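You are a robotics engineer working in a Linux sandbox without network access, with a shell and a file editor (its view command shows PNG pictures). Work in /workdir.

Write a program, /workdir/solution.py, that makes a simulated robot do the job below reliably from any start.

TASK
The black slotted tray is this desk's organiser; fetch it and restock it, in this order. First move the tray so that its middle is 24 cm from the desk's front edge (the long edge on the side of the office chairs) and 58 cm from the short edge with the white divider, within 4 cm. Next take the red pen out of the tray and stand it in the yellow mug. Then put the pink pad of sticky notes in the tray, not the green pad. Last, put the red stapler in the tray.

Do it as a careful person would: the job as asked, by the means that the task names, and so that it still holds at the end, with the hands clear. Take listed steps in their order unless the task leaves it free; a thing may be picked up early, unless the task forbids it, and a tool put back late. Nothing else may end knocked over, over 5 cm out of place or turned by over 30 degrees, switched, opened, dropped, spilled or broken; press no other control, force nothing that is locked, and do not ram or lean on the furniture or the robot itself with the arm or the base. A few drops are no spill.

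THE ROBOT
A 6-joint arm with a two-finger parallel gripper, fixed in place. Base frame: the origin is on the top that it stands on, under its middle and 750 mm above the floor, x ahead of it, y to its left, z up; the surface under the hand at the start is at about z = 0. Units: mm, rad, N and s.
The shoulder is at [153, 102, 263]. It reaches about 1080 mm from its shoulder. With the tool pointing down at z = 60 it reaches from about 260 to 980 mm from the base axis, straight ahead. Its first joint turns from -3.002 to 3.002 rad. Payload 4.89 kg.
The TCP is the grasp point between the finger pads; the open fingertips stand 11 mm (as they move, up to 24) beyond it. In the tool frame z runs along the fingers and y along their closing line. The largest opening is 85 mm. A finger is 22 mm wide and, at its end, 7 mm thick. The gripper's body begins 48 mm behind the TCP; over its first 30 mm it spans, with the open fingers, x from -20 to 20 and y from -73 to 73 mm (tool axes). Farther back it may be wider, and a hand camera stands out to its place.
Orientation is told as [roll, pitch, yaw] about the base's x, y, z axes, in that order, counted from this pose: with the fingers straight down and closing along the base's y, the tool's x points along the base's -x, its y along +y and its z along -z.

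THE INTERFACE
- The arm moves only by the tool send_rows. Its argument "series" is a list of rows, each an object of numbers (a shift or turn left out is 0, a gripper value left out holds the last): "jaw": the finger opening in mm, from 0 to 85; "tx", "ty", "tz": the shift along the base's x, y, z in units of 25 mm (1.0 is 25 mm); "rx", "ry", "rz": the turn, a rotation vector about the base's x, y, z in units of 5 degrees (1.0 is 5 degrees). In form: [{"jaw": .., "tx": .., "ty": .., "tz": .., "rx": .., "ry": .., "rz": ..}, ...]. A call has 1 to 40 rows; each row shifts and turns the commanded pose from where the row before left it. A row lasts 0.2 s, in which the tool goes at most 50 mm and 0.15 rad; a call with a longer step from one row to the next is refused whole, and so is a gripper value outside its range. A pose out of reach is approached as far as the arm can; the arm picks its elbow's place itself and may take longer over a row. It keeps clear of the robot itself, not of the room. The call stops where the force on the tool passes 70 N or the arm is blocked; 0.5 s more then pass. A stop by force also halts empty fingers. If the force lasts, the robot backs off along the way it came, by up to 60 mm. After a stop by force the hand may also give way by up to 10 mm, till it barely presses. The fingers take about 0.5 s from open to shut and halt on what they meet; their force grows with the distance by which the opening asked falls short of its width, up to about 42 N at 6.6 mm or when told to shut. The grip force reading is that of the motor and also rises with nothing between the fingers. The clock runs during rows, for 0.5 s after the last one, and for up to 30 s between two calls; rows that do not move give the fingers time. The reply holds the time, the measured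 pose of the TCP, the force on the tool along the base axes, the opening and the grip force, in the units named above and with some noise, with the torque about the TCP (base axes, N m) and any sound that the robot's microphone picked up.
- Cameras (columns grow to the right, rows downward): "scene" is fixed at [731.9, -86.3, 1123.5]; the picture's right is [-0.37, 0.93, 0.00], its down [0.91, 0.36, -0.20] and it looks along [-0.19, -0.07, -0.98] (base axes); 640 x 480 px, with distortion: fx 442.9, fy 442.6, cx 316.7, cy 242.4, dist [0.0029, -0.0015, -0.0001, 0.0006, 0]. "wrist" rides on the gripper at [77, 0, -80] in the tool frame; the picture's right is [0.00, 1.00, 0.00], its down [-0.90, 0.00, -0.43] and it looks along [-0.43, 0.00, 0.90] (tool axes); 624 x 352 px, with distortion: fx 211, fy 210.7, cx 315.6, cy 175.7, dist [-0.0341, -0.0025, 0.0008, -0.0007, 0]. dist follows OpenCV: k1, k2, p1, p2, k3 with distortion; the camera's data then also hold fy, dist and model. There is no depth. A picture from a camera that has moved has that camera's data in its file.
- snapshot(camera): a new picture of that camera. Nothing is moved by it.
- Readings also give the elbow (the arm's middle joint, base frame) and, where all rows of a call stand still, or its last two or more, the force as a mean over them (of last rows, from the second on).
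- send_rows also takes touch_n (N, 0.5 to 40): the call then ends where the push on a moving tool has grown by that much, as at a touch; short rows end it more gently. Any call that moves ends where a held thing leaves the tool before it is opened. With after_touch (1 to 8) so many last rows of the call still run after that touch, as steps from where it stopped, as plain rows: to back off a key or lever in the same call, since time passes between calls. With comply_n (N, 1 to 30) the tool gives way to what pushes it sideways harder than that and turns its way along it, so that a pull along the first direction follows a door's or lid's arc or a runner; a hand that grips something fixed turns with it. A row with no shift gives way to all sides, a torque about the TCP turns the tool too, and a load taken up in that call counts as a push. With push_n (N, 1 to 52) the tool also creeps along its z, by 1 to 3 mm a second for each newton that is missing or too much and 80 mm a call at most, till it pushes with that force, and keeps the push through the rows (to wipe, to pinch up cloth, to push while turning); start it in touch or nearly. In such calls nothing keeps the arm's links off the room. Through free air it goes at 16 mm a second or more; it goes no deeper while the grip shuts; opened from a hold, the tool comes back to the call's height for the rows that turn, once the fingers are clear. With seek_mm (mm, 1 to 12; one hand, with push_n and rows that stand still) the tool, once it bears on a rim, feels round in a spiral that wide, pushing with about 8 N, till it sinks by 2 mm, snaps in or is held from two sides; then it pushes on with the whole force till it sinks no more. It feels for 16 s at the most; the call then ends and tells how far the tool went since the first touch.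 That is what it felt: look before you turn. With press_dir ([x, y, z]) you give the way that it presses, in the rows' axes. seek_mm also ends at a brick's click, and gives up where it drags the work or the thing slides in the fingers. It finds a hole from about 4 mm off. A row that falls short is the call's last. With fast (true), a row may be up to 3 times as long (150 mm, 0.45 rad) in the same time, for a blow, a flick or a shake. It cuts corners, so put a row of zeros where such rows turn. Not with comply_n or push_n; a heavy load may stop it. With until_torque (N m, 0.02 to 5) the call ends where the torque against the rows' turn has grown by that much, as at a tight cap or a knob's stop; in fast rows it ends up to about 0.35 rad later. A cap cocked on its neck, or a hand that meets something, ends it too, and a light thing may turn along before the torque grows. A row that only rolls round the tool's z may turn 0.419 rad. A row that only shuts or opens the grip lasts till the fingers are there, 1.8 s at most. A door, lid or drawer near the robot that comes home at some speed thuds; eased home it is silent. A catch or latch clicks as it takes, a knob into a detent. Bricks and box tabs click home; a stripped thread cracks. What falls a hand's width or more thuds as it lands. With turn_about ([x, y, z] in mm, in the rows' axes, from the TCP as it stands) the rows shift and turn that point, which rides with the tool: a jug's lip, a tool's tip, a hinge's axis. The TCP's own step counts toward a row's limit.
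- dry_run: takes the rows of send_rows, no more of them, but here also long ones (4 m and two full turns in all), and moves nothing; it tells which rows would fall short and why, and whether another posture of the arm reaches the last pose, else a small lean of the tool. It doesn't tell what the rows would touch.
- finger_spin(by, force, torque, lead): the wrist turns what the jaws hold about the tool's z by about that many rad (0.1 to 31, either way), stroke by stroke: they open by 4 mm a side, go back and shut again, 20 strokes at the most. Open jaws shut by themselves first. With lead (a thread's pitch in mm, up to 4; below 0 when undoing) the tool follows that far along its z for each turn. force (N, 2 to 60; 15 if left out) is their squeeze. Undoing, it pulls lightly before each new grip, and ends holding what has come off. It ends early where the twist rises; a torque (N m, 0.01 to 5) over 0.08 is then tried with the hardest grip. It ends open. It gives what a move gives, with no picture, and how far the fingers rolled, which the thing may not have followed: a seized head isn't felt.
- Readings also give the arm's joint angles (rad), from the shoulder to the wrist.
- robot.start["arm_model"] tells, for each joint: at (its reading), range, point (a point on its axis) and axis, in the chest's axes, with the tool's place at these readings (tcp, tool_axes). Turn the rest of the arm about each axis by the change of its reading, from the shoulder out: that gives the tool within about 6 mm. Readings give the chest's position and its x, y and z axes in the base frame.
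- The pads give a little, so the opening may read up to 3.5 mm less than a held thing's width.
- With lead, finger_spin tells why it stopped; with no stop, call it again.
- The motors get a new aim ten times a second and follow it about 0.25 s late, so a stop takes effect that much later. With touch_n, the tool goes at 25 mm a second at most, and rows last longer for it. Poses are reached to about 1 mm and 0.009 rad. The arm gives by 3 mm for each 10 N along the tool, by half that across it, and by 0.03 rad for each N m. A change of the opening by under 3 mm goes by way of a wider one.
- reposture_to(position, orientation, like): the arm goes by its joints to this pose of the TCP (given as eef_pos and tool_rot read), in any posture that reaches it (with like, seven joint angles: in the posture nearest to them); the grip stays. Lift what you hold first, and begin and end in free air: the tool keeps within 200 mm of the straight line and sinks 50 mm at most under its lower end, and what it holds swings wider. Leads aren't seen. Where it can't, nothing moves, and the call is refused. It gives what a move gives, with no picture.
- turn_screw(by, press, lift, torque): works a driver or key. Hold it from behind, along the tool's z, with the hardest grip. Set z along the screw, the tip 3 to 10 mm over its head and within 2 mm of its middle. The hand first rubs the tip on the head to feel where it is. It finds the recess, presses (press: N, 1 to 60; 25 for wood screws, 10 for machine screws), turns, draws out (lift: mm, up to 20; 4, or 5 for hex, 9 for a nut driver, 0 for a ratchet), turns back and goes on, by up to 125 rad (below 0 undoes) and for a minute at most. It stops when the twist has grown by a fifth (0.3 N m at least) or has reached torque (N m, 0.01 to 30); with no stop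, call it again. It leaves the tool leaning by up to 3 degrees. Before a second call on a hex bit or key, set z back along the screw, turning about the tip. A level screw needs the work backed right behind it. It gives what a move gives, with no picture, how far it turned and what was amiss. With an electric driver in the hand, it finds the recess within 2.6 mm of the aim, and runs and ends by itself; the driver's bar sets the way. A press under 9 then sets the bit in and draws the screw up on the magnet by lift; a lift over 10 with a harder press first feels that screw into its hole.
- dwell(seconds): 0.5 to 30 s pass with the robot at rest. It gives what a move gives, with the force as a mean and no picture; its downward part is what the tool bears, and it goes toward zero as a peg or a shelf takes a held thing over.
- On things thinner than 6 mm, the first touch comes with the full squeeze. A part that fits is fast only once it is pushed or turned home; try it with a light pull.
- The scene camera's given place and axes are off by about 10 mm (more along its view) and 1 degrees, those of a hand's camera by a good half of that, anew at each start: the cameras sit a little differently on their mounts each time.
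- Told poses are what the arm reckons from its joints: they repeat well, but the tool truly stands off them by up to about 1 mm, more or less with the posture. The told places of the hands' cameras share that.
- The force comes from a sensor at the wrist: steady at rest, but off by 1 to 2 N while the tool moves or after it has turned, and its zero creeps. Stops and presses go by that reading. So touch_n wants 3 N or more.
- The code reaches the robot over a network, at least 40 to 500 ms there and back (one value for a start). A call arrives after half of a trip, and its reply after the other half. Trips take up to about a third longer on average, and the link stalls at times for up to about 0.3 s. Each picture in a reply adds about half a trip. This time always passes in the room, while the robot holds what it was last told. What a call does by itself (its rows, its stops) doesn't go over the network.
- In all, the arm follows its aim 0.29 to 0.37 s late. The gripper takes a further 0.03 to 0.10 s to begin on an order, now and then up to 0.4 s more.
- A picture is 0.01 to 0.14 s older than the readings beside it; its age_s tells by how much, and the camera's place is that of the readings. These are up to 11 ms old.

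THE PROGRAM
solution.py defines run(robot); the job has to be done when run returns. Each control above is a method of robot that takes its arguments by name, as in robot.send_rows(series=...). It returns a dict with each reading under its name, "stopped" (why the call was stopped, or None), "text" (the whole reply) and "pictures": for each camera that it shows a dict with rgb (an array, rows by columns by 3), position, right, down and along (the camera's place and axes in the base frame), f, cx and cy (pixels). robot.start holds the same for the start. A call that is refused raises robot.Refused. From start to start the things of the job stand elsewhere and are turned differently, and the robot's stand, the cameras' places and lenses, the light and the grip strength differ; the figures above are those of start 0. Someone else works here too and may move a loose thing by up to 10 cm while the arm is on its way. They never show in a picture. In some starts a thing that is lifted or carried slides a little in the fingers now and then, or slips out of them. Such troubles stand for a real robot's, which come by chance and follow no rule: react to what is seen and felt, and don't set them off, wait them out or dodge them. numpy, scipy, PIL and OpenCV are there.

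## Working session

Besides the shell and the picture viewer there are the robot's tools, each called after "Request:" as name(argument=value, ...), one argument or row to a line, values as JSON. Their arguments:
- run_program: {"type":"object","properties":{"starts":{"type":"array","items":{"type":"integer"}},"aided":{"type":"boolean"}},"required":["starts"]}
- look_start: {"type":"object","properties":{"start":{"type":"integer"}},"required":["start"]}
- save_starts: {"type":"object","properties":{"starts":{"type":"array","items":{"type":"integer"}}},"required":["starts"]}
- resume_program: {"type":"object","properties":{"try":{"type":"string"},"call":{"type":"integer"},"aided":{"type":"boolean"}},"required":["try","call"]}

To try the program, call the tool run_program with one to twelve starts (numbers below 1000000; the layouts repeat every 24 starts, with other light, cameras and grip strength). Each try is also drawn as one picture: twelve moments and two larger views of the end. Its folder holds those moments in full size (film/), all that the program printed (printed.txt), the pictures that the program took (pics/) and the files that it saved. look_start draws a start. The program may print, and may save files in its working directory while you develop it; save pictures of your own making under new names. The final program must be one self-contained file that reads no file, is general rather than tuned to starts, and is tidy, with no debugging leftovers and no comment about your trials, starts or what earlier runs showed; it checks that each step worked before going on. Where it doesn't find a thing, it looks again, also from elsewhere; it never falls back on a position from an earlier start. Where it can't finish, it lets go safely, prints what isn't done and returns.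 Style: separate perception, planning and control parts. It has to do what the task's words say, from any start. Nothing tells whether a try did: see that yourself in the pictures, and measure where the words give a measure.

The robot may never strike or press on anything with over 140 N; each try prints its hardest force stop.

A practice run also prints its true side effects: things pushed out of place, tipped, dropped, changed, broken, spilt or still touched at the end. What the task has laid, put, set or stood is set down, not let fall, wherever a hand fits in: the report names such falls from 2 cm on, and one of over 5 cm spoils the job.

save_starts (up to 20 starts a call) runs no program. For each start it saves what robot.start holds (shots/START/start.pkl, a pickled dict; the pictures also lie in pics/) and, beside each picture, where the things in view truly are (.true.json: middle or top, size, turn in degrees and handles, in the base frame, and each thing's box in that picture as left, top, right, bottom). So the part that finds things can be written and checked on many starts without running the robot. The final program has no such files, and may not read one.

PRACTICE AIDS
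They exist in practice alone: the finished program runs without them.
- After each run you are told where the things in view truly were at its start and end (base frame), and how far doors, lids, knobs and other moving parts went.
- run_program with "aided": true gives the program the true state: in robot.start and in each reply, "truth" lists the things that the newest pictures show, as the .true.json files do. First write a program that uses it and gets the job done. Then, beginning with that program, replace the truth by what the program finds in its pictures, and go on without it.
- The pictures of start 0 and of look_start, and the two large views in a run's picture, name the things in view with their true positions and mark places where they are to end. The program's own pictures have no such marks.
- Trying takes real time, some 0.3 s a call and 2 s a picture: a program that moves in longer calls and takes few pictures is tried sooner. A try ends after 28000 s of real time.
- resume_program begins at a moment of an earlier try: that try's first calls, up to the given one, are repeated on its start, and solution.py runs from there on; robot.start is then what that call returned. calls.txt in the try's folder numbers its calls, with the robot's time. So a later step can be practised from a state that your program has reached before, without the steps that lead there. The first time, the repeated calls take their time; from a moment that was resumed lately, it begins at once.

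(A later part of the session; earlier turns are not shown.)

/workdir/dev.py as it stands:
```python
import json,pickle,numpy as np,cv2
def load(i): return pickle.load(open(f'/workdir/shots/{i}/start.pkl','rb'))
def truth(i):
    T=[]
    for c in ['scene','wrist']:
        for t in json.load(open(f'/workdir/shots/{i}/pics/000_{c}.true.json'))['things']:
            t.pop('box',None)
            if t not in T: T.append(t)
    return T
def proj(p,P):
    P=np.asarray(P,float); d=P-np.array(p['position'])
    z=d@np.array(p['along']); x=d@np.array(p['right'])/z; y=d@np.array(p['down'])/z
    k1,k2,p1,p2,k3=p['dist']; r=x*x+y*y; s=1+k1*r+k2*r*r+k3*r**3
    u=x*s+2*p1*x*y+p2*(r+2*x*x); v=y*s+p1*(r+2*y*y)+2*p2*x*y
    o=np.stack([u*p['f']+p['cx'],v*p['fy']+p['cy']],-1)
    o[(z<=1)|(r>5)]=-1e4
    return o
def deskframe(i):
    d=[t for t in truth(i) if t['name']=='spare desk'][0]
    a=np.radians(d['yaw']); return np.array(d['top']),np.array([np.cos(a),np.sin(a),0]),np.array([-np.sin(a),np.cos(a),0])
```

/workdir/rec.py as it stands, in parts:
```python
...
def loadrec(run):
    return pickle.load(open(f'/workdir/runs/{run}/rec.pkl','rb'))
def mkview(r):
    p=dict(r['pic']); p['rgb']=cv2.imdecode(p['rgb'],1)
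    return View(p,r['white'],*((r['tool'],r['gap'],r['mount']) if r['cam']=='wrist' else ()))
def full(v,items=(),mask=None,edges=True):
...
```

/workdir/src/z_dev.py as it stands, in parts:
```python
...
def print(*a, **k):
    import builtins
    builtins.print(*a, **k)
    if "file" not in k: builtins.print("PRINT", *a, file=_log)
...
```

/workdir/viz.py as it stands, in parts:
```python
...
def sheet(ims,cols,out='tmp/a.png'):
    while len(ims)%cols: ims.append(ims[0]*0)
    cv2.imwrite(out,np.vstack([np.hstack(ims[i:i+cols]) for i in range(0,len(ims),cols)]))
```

```bash
cd /workdir && cat src/d_control.py src/e_job.py src/z_dev.py
```

```text
# ======================================================================================
# Control
# ======================================================================================

class Setback(Exception):
    """An action didn't work out; it may after a fresh look."""


class Arm:
    """Moves the tool along poses, works the fingers and takes pictures."""

    def __init__(self, robot, kinematics):
        self.robot, self.kinematics = robot, kinematics
        self.reading = robot.start
        self.mount = np.eye(4)
        self.white = {}

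    @property
    def tool(self):
        return tool_pose(self.reading["eef_pos"], *np.degrees(self.reading["tool_rot"])[::-1])

    @property
    def gap(self):
        return float(np.clip(self.reading["finger_gap"], 0, 85))

    def look(self, camera="wrist"):
        picture = self.robot.snapshot(camera=camera)["pictures"][camera]
        hand = (self.tool, self.gap, self.mount) if camera == "wrist" else ()
        view = View(picture, self.white.get(camera), *hand)
        self.white[camera] = view.white
        return view

    def rows(self, poses):
        rows = []
        for a, b in zip([self.tool] + poses, poses):
            turn = Rotation.from_matrix(b[:3, :3] @ a[:3, :3].T).as_rotvec(degrees=True)
            values = np.r_[(b[:3, 3] - a[:3, 3]) / 25, turn / 5].tolist()
            rows.append(dict(zip(("tx", "ty", "tz", "rx", "ry", "rz"), values)))
        return rows

    def send(self, rows, **options):
        """Runs rows and tells why they were stopped, if they were."""
        for first in range(0, len(rows), 40):
            try:
                self.reading = self.robot.send_rows(series=rows[first:first + 40], **options)
            except self.robot.Refused as refusal:
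                raise Setback(f"a move was refused: {refusal}") from refusal
            if self.reading["stopped"]:
                return self.reading["stopped"]
        return None

    def move(self, *waypoints, step=45.0, jaw=None):
        """Goes through free air from waypoint to waypoint, by at most `step` a row."""
        for goal in waypoints:
            if np.allclose(goal, self.tool, atol=(0.01, 0.01, 0.01, 0.8)) and jaw is None:
                continue
            rows = self.rows(self.kinematics.glide(self.tool, goal, step))
            if jaw is not None:
                rows[0]["jaw"], jaw = float(jaw), None
            stopped = self.send(rows)
            if stopped or np.linalg.norm(goal[:3, 3] - self.tool[:3, 3]) > 8:
                raise Setback(f"a move ended early ({stopped or 'it fell short'})")

    def rise(self, by):
        self.send([{"tz": float(by) / 25}])

    def lower(self, z, force=4.0):
        """Sinks slowly to a height of the TCP; tells whether a touch ended that."""
        depth = self.tool[2, 3] - z
        count = max(int(np.ceil(depth / 3)), 1)
        return bool(self.send([{"tz": float(-depth / count / 25)}] * count, touch_n=force))

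    def touch_down(self, z, beyond, force=4.0):
        """Sinks until a touch that is expected at z; tells how far above z that came.

        An early stop is tried once more, as the force reading wavers while the tool moves.
        """
        if self.lower(z - beyond, force) and self.tool[2, 3] > z + 2.5:
            self.lower(z - beyond, force)
        return self.tool[2, 3] - z

    def fingers(self, *openings):
        """Takes the fingers through these openings and lets them settle."""
        self.send([{"jaw": float(np.clip(jaw, 0, 85))} for jaw in openings] + [{}])


# ======================================================================================
# The job
# ======================================================================================

ATTEMPTS = 6
BYSTANDERS = ("pink pad", "green pad", "stapler", "black pen", "mug")

# Places of the hand camera (x, y, z, heading, pitch), counted from the desk's front edge
# abreast of the robot: two that show the divider and the back, two that show the rest.
OVERVIEWS = ((240, 500, 480, 80, 25), (340, 560, 420, 105, 18),
             (680, 330, 470, 0, 20), (780, 280, 440, -90, 15))

# Places of the TCP round a pad (heading, ahead, to the left, height) that bring the pad
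# into different parts of the picture.
CALIBRATION_VIEWS = ((-80, 0, 130, 130), (-80, 60, -130, 130), (0, 0, 0, 115),
                     (70, 70, 140, 170), (70, -10, -140, 170))


def required(value, otherwise):
    if value is None:
        raise Setback(otherwise)
    return value


class Job:
    """Does the steps in their order and checks each with a fresh look."""

    def __init__(self, robot):
        self.kinematics = Kinematics(robot.start)
        self.arm = Arm(robot, self.kinematics)
        self.world = World(None)
        self.planner = Planner(self.kinematics, self.world)
        self.load = None
        self.fallen = set()
        self.steps = {
            "move the tray to its place": (self.tray_is_placed, self.move_tray),
            "stand the red pen in the mug": (self.pen_is_stood, self.stand_pen),
            "put the pink pad in the tray": (lambda: self.is_stocked("pink pad"),
                                             lambda: self.stock("pink pad")),
            "put the stapler in the tray": (lambda: self.is_stocked("stapler"),
                                            lambda: self.stock("stapler"))}
        self.done = set()

    # ---- Course of the job

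    def run(self):
        """Goes through the steps until one pass finds that all of them hold."""
        self.survey()
        for _ in range(4):
            if not any([self.see_to(step) for step in self.steps]):
                return

    def see_to(self, step):
        """Works at a step until it is seen to hold; tells whether there was anything to do."""
        holds, act = self.steps[step]
        self.done.discard(step)
        for attempt in range(ATTEMPTS + 1):
            try:
                if holds():
                    self.done.add(step)
                    return attempt > 0
                if attempt < ATTEMPTS:
                    act()
            except Setback as setback:
                print(f"Trying to {step}: {setback}.")
                self.let_go()
        raise Setback(f"could not {step}")

    def let_go(self):
        """Sets down whatever the hand still holds, opens it and lifts it clear."""
        arm = self.arm
        if self.load:
            name, grip = self.load
            if self.holding():
                drop = lowest(arm.tool, self.hand())
                arm.touch_down(arm.tool[2, 3] - drop, 3)
            else:
                self.fallen.add(name)
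            last = arm.tool @ grip.held
            self.world.expect(name, pose(*last[:2, 3], yaw=yaw_of(last)))
            arm.fingers(grip.opening)
            self.load = None
        for _ in range(2):
            try:
                return arm.move(self.planner.raised(arm.tool, self.hand(), TRAVEL_HEIGHT), step=25)
            except Setback as setback:
                print(f"Lifting the hand: {setback}.")

    # ---- Looking

    def hand(self):
        """Points of the hand and of what it holds, in the tool frame."""
        if self.load is None:
            return hand_points(round(self.arm.gap))
        name, grip = self.load
        return np.concatenate([hand_points(grip.width), to_world(grip.held, thing_points(name))])

    def look_from(self, tool):
        way = self.planner.travel(self.arm.tool, tool, self.hand())
        self.arm.move(*way[:-1])
        self.arm.move(way[-1], jaw=85 if self.load is None and self.arm.gap < 80 else None)
        return self.arm.look()

    def overviews(self, turn):
        """Views of the whole desk from high up; each `turn` gives other ones."""
        for x, y, z, heading, pitch in OVERVIEWS:
            yield self.look_from(self.front @ tool_pose(
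                (x + 40 * turn, y - 30 * turn, z), heading + 20 * turn, pitch, point=CAMERA_IN_TOOL))

    def survey(self):
        """Calibrates the hand camera, measures the desk and finds the things on it."""
        arm, world = self.arm, self.world
        self.front = self.rough_front_edge()
        world.desk = Desk(self.front @ pose(x=-200), 850.0)
        views = []
        for turn in range(3):
            for view in self.overviews(turn):
                world.notice(view, SHAPES)
                views.append(view)
            if self.calibrate(views[-2:]):
                for view in views:
                    view.remount(arm.mount)
                desk = measure_desk(views)
                if desk:
                    world.desk, world.seen = desk, {}
                    for view in views:
                        world.notice(view, SHAPES)
                    return
        raise Setback("could not measure the desk")

    def rough_front_edge(self):
        for bearing in (None, -50, -10):
            if bearing is not None:
                self.arm.move(tool_pose(to_world(pose(yaw=bearing), (550, 0, 400)), bearing))
            front = find_front_edge([self.arm.look("scene"), self.arm.look()])
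            self.arm.white.pop("wrist")
            if front is not None:
                return front
        raise Setback("could not see the desk's front edge")

    def calibrate(self, high_views):
        """Looks at a pad from several sides to learn how the hand camera truly sits."""
        pads = [name for name in ("green pad", "pink pad") if name in self.world.seen]
        for target in pads:
            place = self.world[target][:3, 3]
            views = list(high_views)
            for heading, ahead, left, height in CALIBRATION_VIEWS:
                tool = (pose(*place[:2], yaw=self.kinematics.bearing(place) + heading)
                        @ tool_pose((ahead, left, height)))
                if np.isfinite(self.planner.strain(tool)):
                    views.append(self.look_from(tool))
            for names in (pads, [target]):
                seen = {name: [(view, found.pose) for view in views
                               if (found := self.world.find(view, name, 0.95)) and found.match > 0.8]
                        for name in names}
                if len(seen[target]) >= 4:
                    mount, error = calibrate({name: pairs for name, pairs in seen.items() if pairs})
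                    if error < 1.3:
                        self.arm.mount = mount
                        return True
            high_views = []
        return False

    def look_at(self, name, frame, turn=0):
        """Looks closely at where a thing should be; gives the view and the sighting."""
        tool = self.planner.viewpoint(name, frame, turn)
        if tool is None:
            return None, None
        view = self.look_from(tool)
        self.world.notice(view, [other for other in BYSTANDERS if other != name])
        return view, self.world.find(view, name)

    def leads(self, name):
        """Places where a thing may be: where it last was, then where wider looks show it."""
        if name in self.world.seen:
            yield self.world[name]
        scene = (self.arm.look("scene") for _ in range(1))
        for view in itertools.chain(scene, self.overviews(0), self.overviews(2)):
            found = self.world.find(view, name)
            if found:
                yield found.pose

    def locate(self, name):
        """Finds a thing and measures its pose from close by; gives that view."""
        for frame in self.leads(name):
            for turn in (0, 60, -60):
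                view, found = self.look_at(name, frame, turn)
                if found and apart(found.pose, frame) < 70 and found.visible > 0.75:
                    self.world.seen[name] = found
                    return view
                frame = found.pose if found else frame
        self.world.seen.pop(name, None)
        raise Setback(f"the {name} is nowhere to be seen")

    # ---- Handling

    def holding(self):
        width = self.load[1].width
        return max(width - 5, 1.0) < self.arm.gap < width + 6

    def plan_grip(self, name):
        """Hovers over a thing, following it if it has moved, and gives the grip for it."""
        world, view = self.world, None
        for _ in range(5):
            grip = self.planner.grip(name, world[name])
            if grip is None:
                raise Setback(f"the hand can't get at the {name}")
            if view and apart(grip.hover, view.tool) < 35:
                return grip
            view = self.look_from(grip.hover)
            world.notice(view, [other for other in BYSTANDERS if other != name])
            found = confirm(view, name, world[name]) if name == "tray" else world.find(view, name)
            if found is None:
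                break
            world.seen[name] = found
        raise Setback(f"the {name} is no longer where it was")

    def take(self, name, grip):
        """Sinks round a thing, makes sure that it is still there, and grips it."""
        arm, style, frame = self.arm, GRIP_STYLES[name], self.world[name]
        open_hand = hand_points(grip.opening)
        arm.move(at_height(grip.tool, open_hand, TRAY_HEIGHT + 20), jaw=grip.opening)
        if style.feel:
            rest = at_height(grip.tool, open_hand, frame[2, 3])[2, 3]
            blocked = arm.touch_down(rest, 5) > 5
            arm.rise(grip.tool[2, 3] - rest)
        else:
            blocked = arm.touch_down(grip.tool[2, 3], 0, 5) > 4
        if blocked:
            raise Setback(f"the fingers met something on their way round the {name}")
        if confirm(arm.look(), name, frame) is None:
            raise Setback(f"the {name} is not between the fingers")
        arm.fingers(grip.width + 3, grip.width - 14)
        self.load = name, grip
        if not self.holding():
            raise Setback(f"the fingers closed to {arm.gap:.0f} mm, which isn't the {name}")

    def move_load(self, *waypoints, step=25.0):
        for waypoint in waypoints:
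            self.arm.move(waypoint, step=step)
            if not self.holding():
                raise Setback(f"the {self.load[0]} slipped out of the fingers")

    def transfer(self, name, grip, spot):
        """Takes a thing, carries it low to a spot and sets it down there."""
        arm = self.arm
        rest = required(spot, f"there is no free place for the {name}") @ np.linalg.inv(grip.held)
        way = required(self.planner.carry(name, grip, rest), f"there is no way for the {name}")
        self.take(name, grip)
        self.move_load(*way, shifted(rest, min(way[-1][2, 3] - rest[2, 3], 25) * UP))
        early = arm.touch_down(rest[2, 3], 4, 6 if name in ("tray", "stapler") else 4)
        if not self.holding():
            raise Setback(f"the {name} slipped out of the fingers")
        arm.fingers(grip.width + 4, grip.opening)
        self.load = None
        self.fallen.discard(name)
        self.world.expect(name, spot)
        arm.move(at_height(arm.tool, self.hand(), TRAY_HEIGHT + 25), step=20)

    # ---- The tray

    def tray_is_placed(self):
        self.locate("tray")
        miss = apart(self.world["tray"], self.planner.tray_mark())
        return miss < PLACE_TOLERANCE - 12 and "tray" not in self.fallen

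    def move_tray(self):
        world, planner = self.world, self.planner
        for name in ("mug", "stapler", "pink pad"):
            if name == "mug" or name not in world.seen:
                self.locate(name)
        grip = self.plan_grip("tray")
        spot = planner.tray_spot(grip)
        for name in ("pink pad", "stapler"):
            if spot is None and planner.tray_spot(grip, [name]) is not None:
                self.locate(name)
                grip = self.plan_grip(name)
                return self.transfer(name, grip, planner.spot_aside(name, grip))
        riders = {name: np.linalg.inv(world["tray"]) @ world[name] for name in planner.tray_contents()}
        try:
            self.transfer("tray", grip, spot)
        finally:
            tray = self.arm.tool @ grip.held if self.load else world["tray"]
            for name, place in riders.items():
                world.expect(name, pose(*tray[:2, 3], yaw=yaw_of(tray)) @ place)

    # ---- The pen

    def pen_is_stood(self):
        view = self.locate("mug")
        self.world.pen_in_mug = pen_shows_in_mug(view, self.world["mug"])
        if self.world.pen_in_mug:
            self.world.seen.pop("pen", None)
        return self.world.pen_in_mug

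    def stand_pen(self):
        arm, world = self.arm, self.world
        if "pen" not in world.seen:
            world.expect("pen", shifted(world["tray"], TRAY_FLOOR * UP))
        self.locate("pen")
        grip = self.plan_grip("pen")
        drop = required(self.planner.pen_drop(grip.held, yaw_of(world.desk.frame),
                                              both_ways(*range(15, 181, 15))),
                        "the hand can't get at the mug")
        way = required(self.planner.carry("pen", grip, drop.level), "there is no way for the pen")
        self.take("pen", grip)
        del world.seen["pen"]
        self.move_load(*way)
        drop = self.aim_pen(grip, drop)
        early = arm.touch_down(drop.rest[2, 3], 6, 3)
        if not self.holding() or early > 15:
            self.move_load(drop.above, drop.high, drop.ready, drop.level)
            raise Setback("the pen did not reach the mug's floor")
        arm.fingers(grip.width + 5, grip.opening)
        self.load = None
        world.pen_in_mug = True
        arm.move(shifted(arm.tool @ pose(z=-45), 25 * UP), step=12)

    def aim_pen(self, grip, drop):
        """Brings the held pen over the mug, by how both are seen; gives the final plan."""
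        def updated():
            view = self.arm.look()
            held = required(pen_in_hand(view, grip.held), "the pen has shifted in the fingers")
            self.load = "pen", grip._replace(held=held)
            self.world.notice(view, ["mug"])
            return required(self.planner.pen_drop(held, drop.heading), "the mug is out of reach")

        self.move_load(drop.ready)
        drop = updated()
        self.move_load(drop.high, drop.above)
        drop = updated()
        self.move_load(drop.above)
        return drop

    # ---- The pad and the stapler

    def is_stocked(self, name):
        self.locate(name)
        inside = in_tray(self.world["tray"], to_world(self.world[name], thing_points(name)), 3)
        return inside.all() and name not in self.fallen

    def stock(self, name):
        grip = self.plan_grip(name)
        self.transfer(name, grip, self.planner.spot_in_tray(name, grip))


def run(robot):
    job = Job(robot)
    try:
        job.run()
    except Setback as setback:
        print(f"Stopping: {setback}.")
    if job.world.desk:
        job.let_go()
    left = [step for step in job.steps if step not in job.done]
    print("Not done: " + "; ".join(left) + "." if left else "The job is done.")


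# ---- dev hooks
import pickle, sys, time, traceback
_log = open("log.txt", "w"); _rec = []
def L(*a): print(*a, file=_log, flush=True)
def P(T): return None if T is None else f"({T[0,3]:.1f},{T[1,3]:.1f},{T[2,3]:.1f} y{yaw_of(T):.1f})"
def TP(T): return None if T is None else f"({T[0,3]:.0f},{T[1,3]:.0f},{T[2,3]:.1f} {Rotation.from_matrix((T@TOOL_DOWN)[:3,:3]).as_euler('xyz',degrees=True).round().tolist()})"
def _wrap(cls, name, show):
    f = getattr(cls, name)
    def g(self, *a, **k):
        t = time.process_time(); r = f(self, *a, **k); L(name, show(self, a, k, r), f"[{time.process_time()-t:.1f}s]" if time.process_time()-t>1 else ""); return r
    setattr(cls, name, g)
_last = {}
def TR(r):
    out = []
    for t in r.get("truth") or []:
        if "centre" not in t or "yaw" not in t: continue
        n = t["name"] + ("G" if t["name"] == "sticky notes" and t["yaw"] == -45 else "B" if t["name"] == "pen" and t["yaw"] == -10 else "")
        x = [int(c) for c in t["centre"]] + [int(t["yaw"]), int(t.get("tilt", 0))]
        if n not in _last or np.abs(np.subtract(x, _last[n])).max() > 1: _last[n] = x; out.append(f"{n}{x}".replace(" ", ""))
        j = _job[0]
        if j.load and n == {"tray": "letter tray", "pink pad": "sticky notes"}.get(j.load[0], j.load[0]):
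            if out and out[-1].startswith(n.replace(" ", "")): out.pop()
            h = to_local(j.arm.tool, t["centre"])
            if _last.get("load") is not j.load[1].tool: _last["load"] = j.load[1].tool; _last["h"] = h
            if np.abs(h - _last["h"]).max() > 3.5: out.append(f"SLID {n} {(h - _last['h']).round().tolist()} {x}"); _last["h"] = h
    return " T:" + " ".join(out) if out else ""
_wrap(Arm, "send", lambda s,a,k,r: f"n={len(a[0])} {k or ''} t={s.reading['time']} {TP(s.tool)} gap={s.gap} g={s.reading['grip_force']:.0f} F={s.reading['ft_force']} {s.reading['ft_torque'] if s.reading['grip_force']>5 else ''} {(r or '')[11:45]} {[(x,y) for x,y in s.reading.items() if x not in _known and not x.startswith(('stopped','mean'))] or ''}{TR(s.reading)}")
_wrap(Planner, "grip", lambda s,a,k,r: f"{a[0]} {P(a[1])} -> {r and (TP(r.tool), r.opening)}")
_wrap(Planner, "tray_spot", lambda s,a,k,r: f"{P(r)} mark {P(s.tray_mark())}")
_wrap(Planner, "spot_in_tray", lambda s,a,k,r: P(r))
_wrap(Planner, "carry", lambda s,a,k,r: r and [TP(x) for x in r])
_wrap(Planner, "pen_drop", lambda s,a,k,r: f"held {TP(a[0])} mug {P(s.world['mug'])} {r and TP(r.rest)}")
_wrap(Job, "locate", lambda s,a,k,r: f"{a[0]} {P(s.world[a[0]])} {np.round(s.world.seen[a[0]][1:],2)}")
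_wrap(Job, "survey", lambda s,a,k,r: f"desk {P(s.world.desk.frame)} {s.world.desk.depth} mount {P(s.arm.mount)} {[(n,P(x.pose)) for n,x in s.world.seen.items()]}")
_confirm = confirm
def confirm(view, name, frame):
    s = judge(view, SHAPES[name], fit(view, SHAPES[name], frame, (10, 4))); L("confirm", name, f"m={s.match:.2f} d={apart(s.pose, frame):.1f}"); return _confirm(view, name, frame)
_cal = calibrate
def calibrate(s):
    r = _cal(s); L("calibrate", {k: len(v) for k, v in s.items()}, r[1]); return r
class _Proxy:
    def __init__(s, r): s.r = r; s.job = None
    def __getattr__(s, n): return getattr(s.r, n)
    def snapshot(s, camera):
        r = s.r.snapshot(camera=camera); j = _job[0]; f = sys._getframe(2); st = []
        while f: st.append(f.f_code.co_name + (":" + f.f_locals["name"] if isinstance(f.f_locals.get("name"), str) else "")); f = f.f_back
        p = dict(r["pictures"][camera]); p["rgb"] = cv2.imencode(".png", p["rgb"])[1]
        _rec.append(dict(cam=camera, pic=p, tool=j.arm.tool, gap=j.arm.gap, mount=j.arm.mount, white=j.arm.white.get(camera), truth=r.get("truth"), by=st[:5],
                         desk=j.world.desk and tuple(j.world.desk), seen={n: x.pose for n, x in j.world.seen.items()}, held=j.load and j.load[1].held))
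        L("snap", len(_rec) - 1, camera[0], "<".join(st[:3]).replace("look_from<", ""), TR(r))
        return r
_job = []; _init = Job.__init__
def _i(s, r): _job.append(s); _init(s, r)
Job.__init__ = _i
_run = run
def print(*a, **k):
    import builtins
    builtins.print(*a, **k)
    if "file" not in k: builtins.print("PRINT", *a, file=_log)
def run(robot):
    global _known
    _known = set(robot.start) | {"joints allow a turn about the tool's z of"}
    try: _run(_Proxy(robot))
    finally: pickle.dump(_rec, open("rec.pkl", "wb")); _log.close()
```

```bash
cd /workdir && cat build.sh ed.py lg rec.py plan.py pl_all.py; ls; ls runs exp
```

```text
cd /workdir; cat src/[a-e]_*.py > solution.py; [ "$1" = final ] || cat src/z_dev.py $2 >> solution.py; python3 -c "import ast;ast.parse(open('solution.py').read())"
def sub(p, old, new):
    p='/workdir/src/'+p; s=open(p).read(); assert s.count(old)==1,(p,s.count(old),old[:60]); open(p,'w').write(s.replace(old,new))
def span(p, a, b, new):
    p='/workdir/src/'+p; s=open(p).read(); assert s.count(a)==1,(p,s.count(a),a); i=s.index(a); j=s.index(b,i+1) if b else len(s); open(p,'w').write(s[:i]+new+s[j:])
A,B,C,D,E,Z='a_head.py b_perception.py c_planning.py d_control.py e_job.py z_dev.py'.split()
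#!/bin/bash
# lg run from-pattern n
sed -e "s/'//g" -e 's/\.0\b//g' -e 's/, /,/g' -e 's/  */ /g' -e 's/-0\b\([],]\)/0\1/g' runs/$1/log.txt | awk -v p="$2" -v n="$3" '!f && $0~p {f=1} f && c++<n' | cut -c1-${4:-230}
import pickle,sys,glob
src=''.join(open(f).read() for f in sorted(glob.glob('/workdir/src/[a-e]_*.py')))
exec(src); exec(open('/workdir/viz.py').read())
def loadrec(run):
    return pickle.load(open(f'/workdir/runs/{run}/rec.pkl','rb'))
def mkview(r):
    p=dict(r['pic']); p['rgb']=cv2.imdecode(p['rgb'],1)
    return View(p,r['white'],*((r['tool'],r['gap'],r['mount']) if r['cam']=='wrist' else ()))
def full(v,items=(),mask=None,edges=True):
    im=(np.clip(v.rgb[...,::-1]*.65,0,1)**.8*255).astype(np.uint8).copy()
    im[~v.valid]=(im[~v.valid]*.7+np.array([50,0,0])).astype(np.uint8)
    if mask is not None: im[mask]=(im[mask]*.5+np.array([0,120,0])).astype(np.uint8)
    for name,frame in items:
        sh=SHAPES[name]
        d=v.draw(sh.outline,frame).astype(np.uint8)
        cv2.drawContours(im,cv2.findContours(d,cv2.RETR_LIST,cv2.CHAIN_APPROX_NONE)[0],-1,(255,255,0),1)
        if edges:
            for p in find_edges(v,sh,frame,6).pixels: cv2.circle(im,tuple(map(int,p*8)),8,(255,0,255),-1,8,3)
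    return im
def P(T): return None if T is None else f"({T[0,3]:.0f},{T[1,3]:.0f} y{yaw_of(T):.0f})"
def truths(r):
    T=r['truth'] or []; T=T['things'] if isinstance(T,dict) else T; o={}
    for t in T:
        n=t['name']
        if n=='spare desk': o['desk']=pose(*t['top'],yaw=t['yaw'])
        if 'centre' not in t or 'yaw' not in t: continue
        Q=pose(*t['centre'][:2],t['foot_top_z'][0],yaw=t['yaw'])
        if n=='sticky notes': n='green pad' if t['yaw']==-45 else 'pink pad'
        if n=='letter tray': n='tray'; Q=Q@pose(yaw=-90)
        if n=='pen' and t['yaw']==-10: n='black pen'
        if n=='mug': Q=Q@pose(x=-18)
        if n=='stapler': Q=Q@pose(yaw=180)
        o[n]=Q
    return o
def box(im,v,frame,b,col=(0,255,255),s=1,o=(0,0)):
    c=corners(b); q=(v.project(to_world(frame,c))-o)*s+(s-1)/2; z=to_local(v.camera,to_world(frame,c))[:,2]
    for i in range(8):
        for j in range(i):
            if (c[i]!=c[j]).sum()==1 and min(z[i],z[j])>20: cv2.line(im,tuple(q[i].astype(int)),tuple(q[j].astype(int)),col,1,cv2.LINE_AA)
def zoom(v,at,r=80,s=3,gamma=.6):
    c=v.project(at).astype(int); o=c-r
    im=(np.clip(v.rgb[...,::-1]*.7,0,1)**gamma*255).astype(np.uint8)
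    im=cv2.warpAffine(im,np.array([[s,0,-s*o[0]+(s-1)/2],[0,s,-s*o[1]+(s-1)/2]],float),(2*r*s,2*r*s),flags=cv2.INTER_CUBIC)
    return im,o
exec(open('/workdir/rec.py').read())
import dev,time
def layout(i):
    T=truths(dict(truth=dev.truth(i)))
    for j in (i+24,):
        if j<40: T={**truths(dict(truth=dev.truth(j))),**T}
    D=T.pop('desk')
    if 'green pad' not in T: T['green pad']=shifted(T['tray'],(-219,-319,0))
    if 'black pen' not in T: T['black pen']=pose(*(D[:2,3]+(325,-427)),0,-10)
    if 'pen' not in T: T['pen']=shifted(T['tray'],(0,0,4))
    w=World(Desk(D@pose(-733,-330),880.))
    for n,f in T.items(): w.expect(n,f)
    k=Kinematics(dev.load(i)); return w,Planner(k,w)
def TP(T): return None if T is None else f"({T[0,3]:.0f},{T[1,3]:.0f},{T[2,3]:.0f} {Rotation.from_matrix((T@TOOL_DOWN)[:3,:3]).as_euler('xyz',degrees=True).round().astype(int).tolist()})".replace(', ',',')
exec(open('/workdir/plan.py').read())
def hs(way,g,name): return way and (len(way),int(round(lowest(way[0],to_world(g.held,thing_points(name))))))
def sim(w,p):
    o=[]; t0=time.time()
    g=p.grip('tray',w['tray'])
    if g is None: return ['NO tray grip']
    s=p.tray_spot(g)
    if s is None: return ['NO tray spot']
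    way=p.carry('tray',g,s@np.linalg.inv(g.held)); o.append(f"tray d{apart(s,p.tray_mark()):.0f} t{yaw_of(s)-yaw_of(w['tray']):.0f} {hs(way,g,'tray')} {time.time()-t0:.0f}s")
    w.expect('pen',s@np.linalg.inv(w['tray'])@w['pen']); w.expect('tray',s); t0=time.time()
    g=p.grip('pen',w['pen'])
    if g is None: o.append('NO pen grip')
    else:
        d=p.pen_drop(g.held,-45,both_ways(*range(15,181,15)))
        o.append('NO drop' if d is None else f"pen {TP(g.tool).split()[1]} h{d.heading} {hs(p.carry('pen',g,d.level),g,'pen')} {time.time()-t0:.0f}s")
    del w.seen['pen']; w.pen_in_mug=True
    for n in ('pink pad','stapler'):
        t0=time.time(); g=p.grip(n,w[n])
        if g is None: o.append('NO grip '+n); continue
        s=p.spot_in_tray(n,g)
        if s is None: o.append('NO spot '+n); continue
        o.append(f"{n[:4]} {TP(g.tool).split()[1]} {hs(p.carry(n,g,s@np.linalg.inv(g.held)),g,n)} {time.time()-t0:.0f}s"); w.expect(n,s)
    return o
if __name__=='__main__':
  for i in map(int,sys.argv[1:]) if sys.argv[1:] else range(24):
    print(i,' | '.join(sim(*layout(i))).replace(', ',',').replace(' 0s',''),flush=True)
build.sh
dev.py
ed.py
exp
grid.py
lg
mont.py
o.py
pics
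pl_all.py
plan.py
ptest.py
rec.py
runs
shots
solution.py
src
start0
tmp
tr.py
viz.py
exp:
base.py
body.py
e1.py
e2.py
e3.py
e4.py
e5.py

runs:
003_start3
004_start0
005_start0
006_start0
006_start24
007_start11
007_start13
007_start14
007_start18
007_start21
007_start22
007_start3
007_start6
008_start0
009_start0
010_start0
011_start1
011_start2
011_start3
011_start4
011_start5
011_start6
012_start11
012_start13
012_start18
012_start3
012_start5
012_start6
013_start6
014_start6
```

View /workdir/start0/pics/000_scene.png

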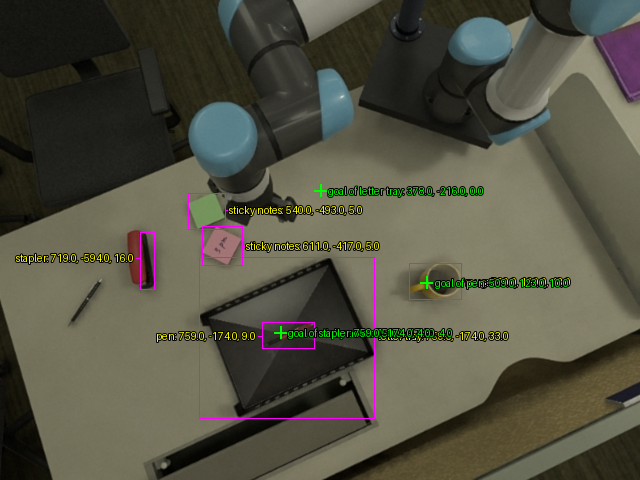

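```bash
cd /workdir && cat viz.py dev.py; ls runs/012_start13 runs/012_start13/film; cat > tmp/v.py <<'E'
exec(open('/workdir/rec.py').read())
R=loadrec('012_start13')
ims=[full(mkview(R[i]),[],edges=False) for i in (2,3,4,5)]
sheet(ims,2)
print([(i,r['by'][:3]) for i,r in enumerate(R)][:8])
E
python3 tmp/v.py
```

```text
def crop(v,name,frame,size=330,edges=True,show=None,extra=None):
    sh=SHAPES[name]; q=v.project(to_world(frame,np.concatenate([corners(b) for b in sh.boxes])))
    c=(q.max(0)+q.min(0))/2; r=(q.max(0)-q.min(0)).max()*.56; s=size/(2*r)
    M=np.array([[s,0,size/2-s*c[0]],[0,s,size/2-s*c[1]]])
    src=np.clip(v.rgb[...,::-1]*.65,0,1)**.8 if show is None else np.clip(np.dstack([show]*3),0,1)
    im=cv2.warpAffine((src*255).astype(np.uint8),M,(size,size),flags=cv2.INTER_CUBIC)
    f=lambda p:((p*s+M[:,2])*8).astype(np.int32)
    for part in sh.outline: cv2.polylines(im,[cv2.convexHull(f(v.project(to_world(frame,part))))],True,(255,255,0),1,cv2.LINE_AA,3)
    if edges:
        for p in f(find_edges(v,sh,frame,3).pixels): cv2.circle(im,tuple(map(int,p)),8,(255,0,255),-1,8,3)
    if extra is not None:
        for p in f(v.project(to_world(frame,extra))): cv2.circle(im,tuple(map(int,p)),8,(0,255,0),-1,8,3)
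    return im
def sheet(ims,cols,out='tmp/a.png'):
    while len(ims)%cols: ims.append(ims[0]*0)
    cv2.imwrite(out,np.vstack([np.hstack(ims[i:i+cols]) for i in range(0,len(ims),cols)]))
import json,pickle,numpy as np,cv2
def load(i): return pickle.load(open(f'/workdir/shots/{i}/start.pkl','rb'))
def truth(i):
    T=[]
    for c in ['scene','wrist']:
        for t in json.load(open(f'/workdir/shots/{i}/pics/000_{c}.true.json'))['things']:
            t.pop('box',None)
            if t not in T: T.append(t)
    return T
def proj(p,P):
    P=np.asarray(P,float); d=P-np.array(p['position'])
    z=d@np.array(p['along']); x=d@np.array(p['right'])/z; y=d@np.array(p['down'])/z
    k1,k2,p1,p2,k3=p['dist']; r=x*x+y*y; s=1+k1*r+k2*r*r+k3*r**3
    u=x*s+2*p1*x*y+p2*(r+2*x*x); v=y*s+p1*(r+2*y*y)+2*p2*x*y
    o=np.stack([u*p['f']+p['cx'],v*p['fy']+p['cy']],-1)
    o[(z<=1)|(r>5)]=-1e4
    return o
def deskframe(i):
    d=[t for t in truth(i) if t['name']=='spare desk'][0]
    a=np.radians(d['yaw']); return np.array(d['top']),np.array([np.cos(a),np.sin(a),0]),np.array([-np.sin(a),np.cos(a),0])
runs/012_start13:
calls.txt
film
film.png
log.txt
pics
printed.txt
rec.pkl
solution.py

runs/012_start13/film:
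00_0s.png
01_16s.png
02_37s.png
03_48s.png
04_68s.png
05_90s.png
06_115s.png
07_140s.png
08_173s.png
09_198s.png
10_238s.png
11_269s.png
[(0, ['rough_front_edge', 'survey', 'g:survey']), (1, ['rough_front_edge', 'survey', 'g:survey']), (2, ['look_from', 'overviews', 'survey']), (3, ['look_from', 'overviews', 'survey']), (4, ['look_from', 'overviews', 'survey']), (5, ['look_from', 'overviews', 'survey']), (6, ['look_from', 'calibrate', 'survey']), (7, ['look_from', 'calibrate', 'survey'])]
```

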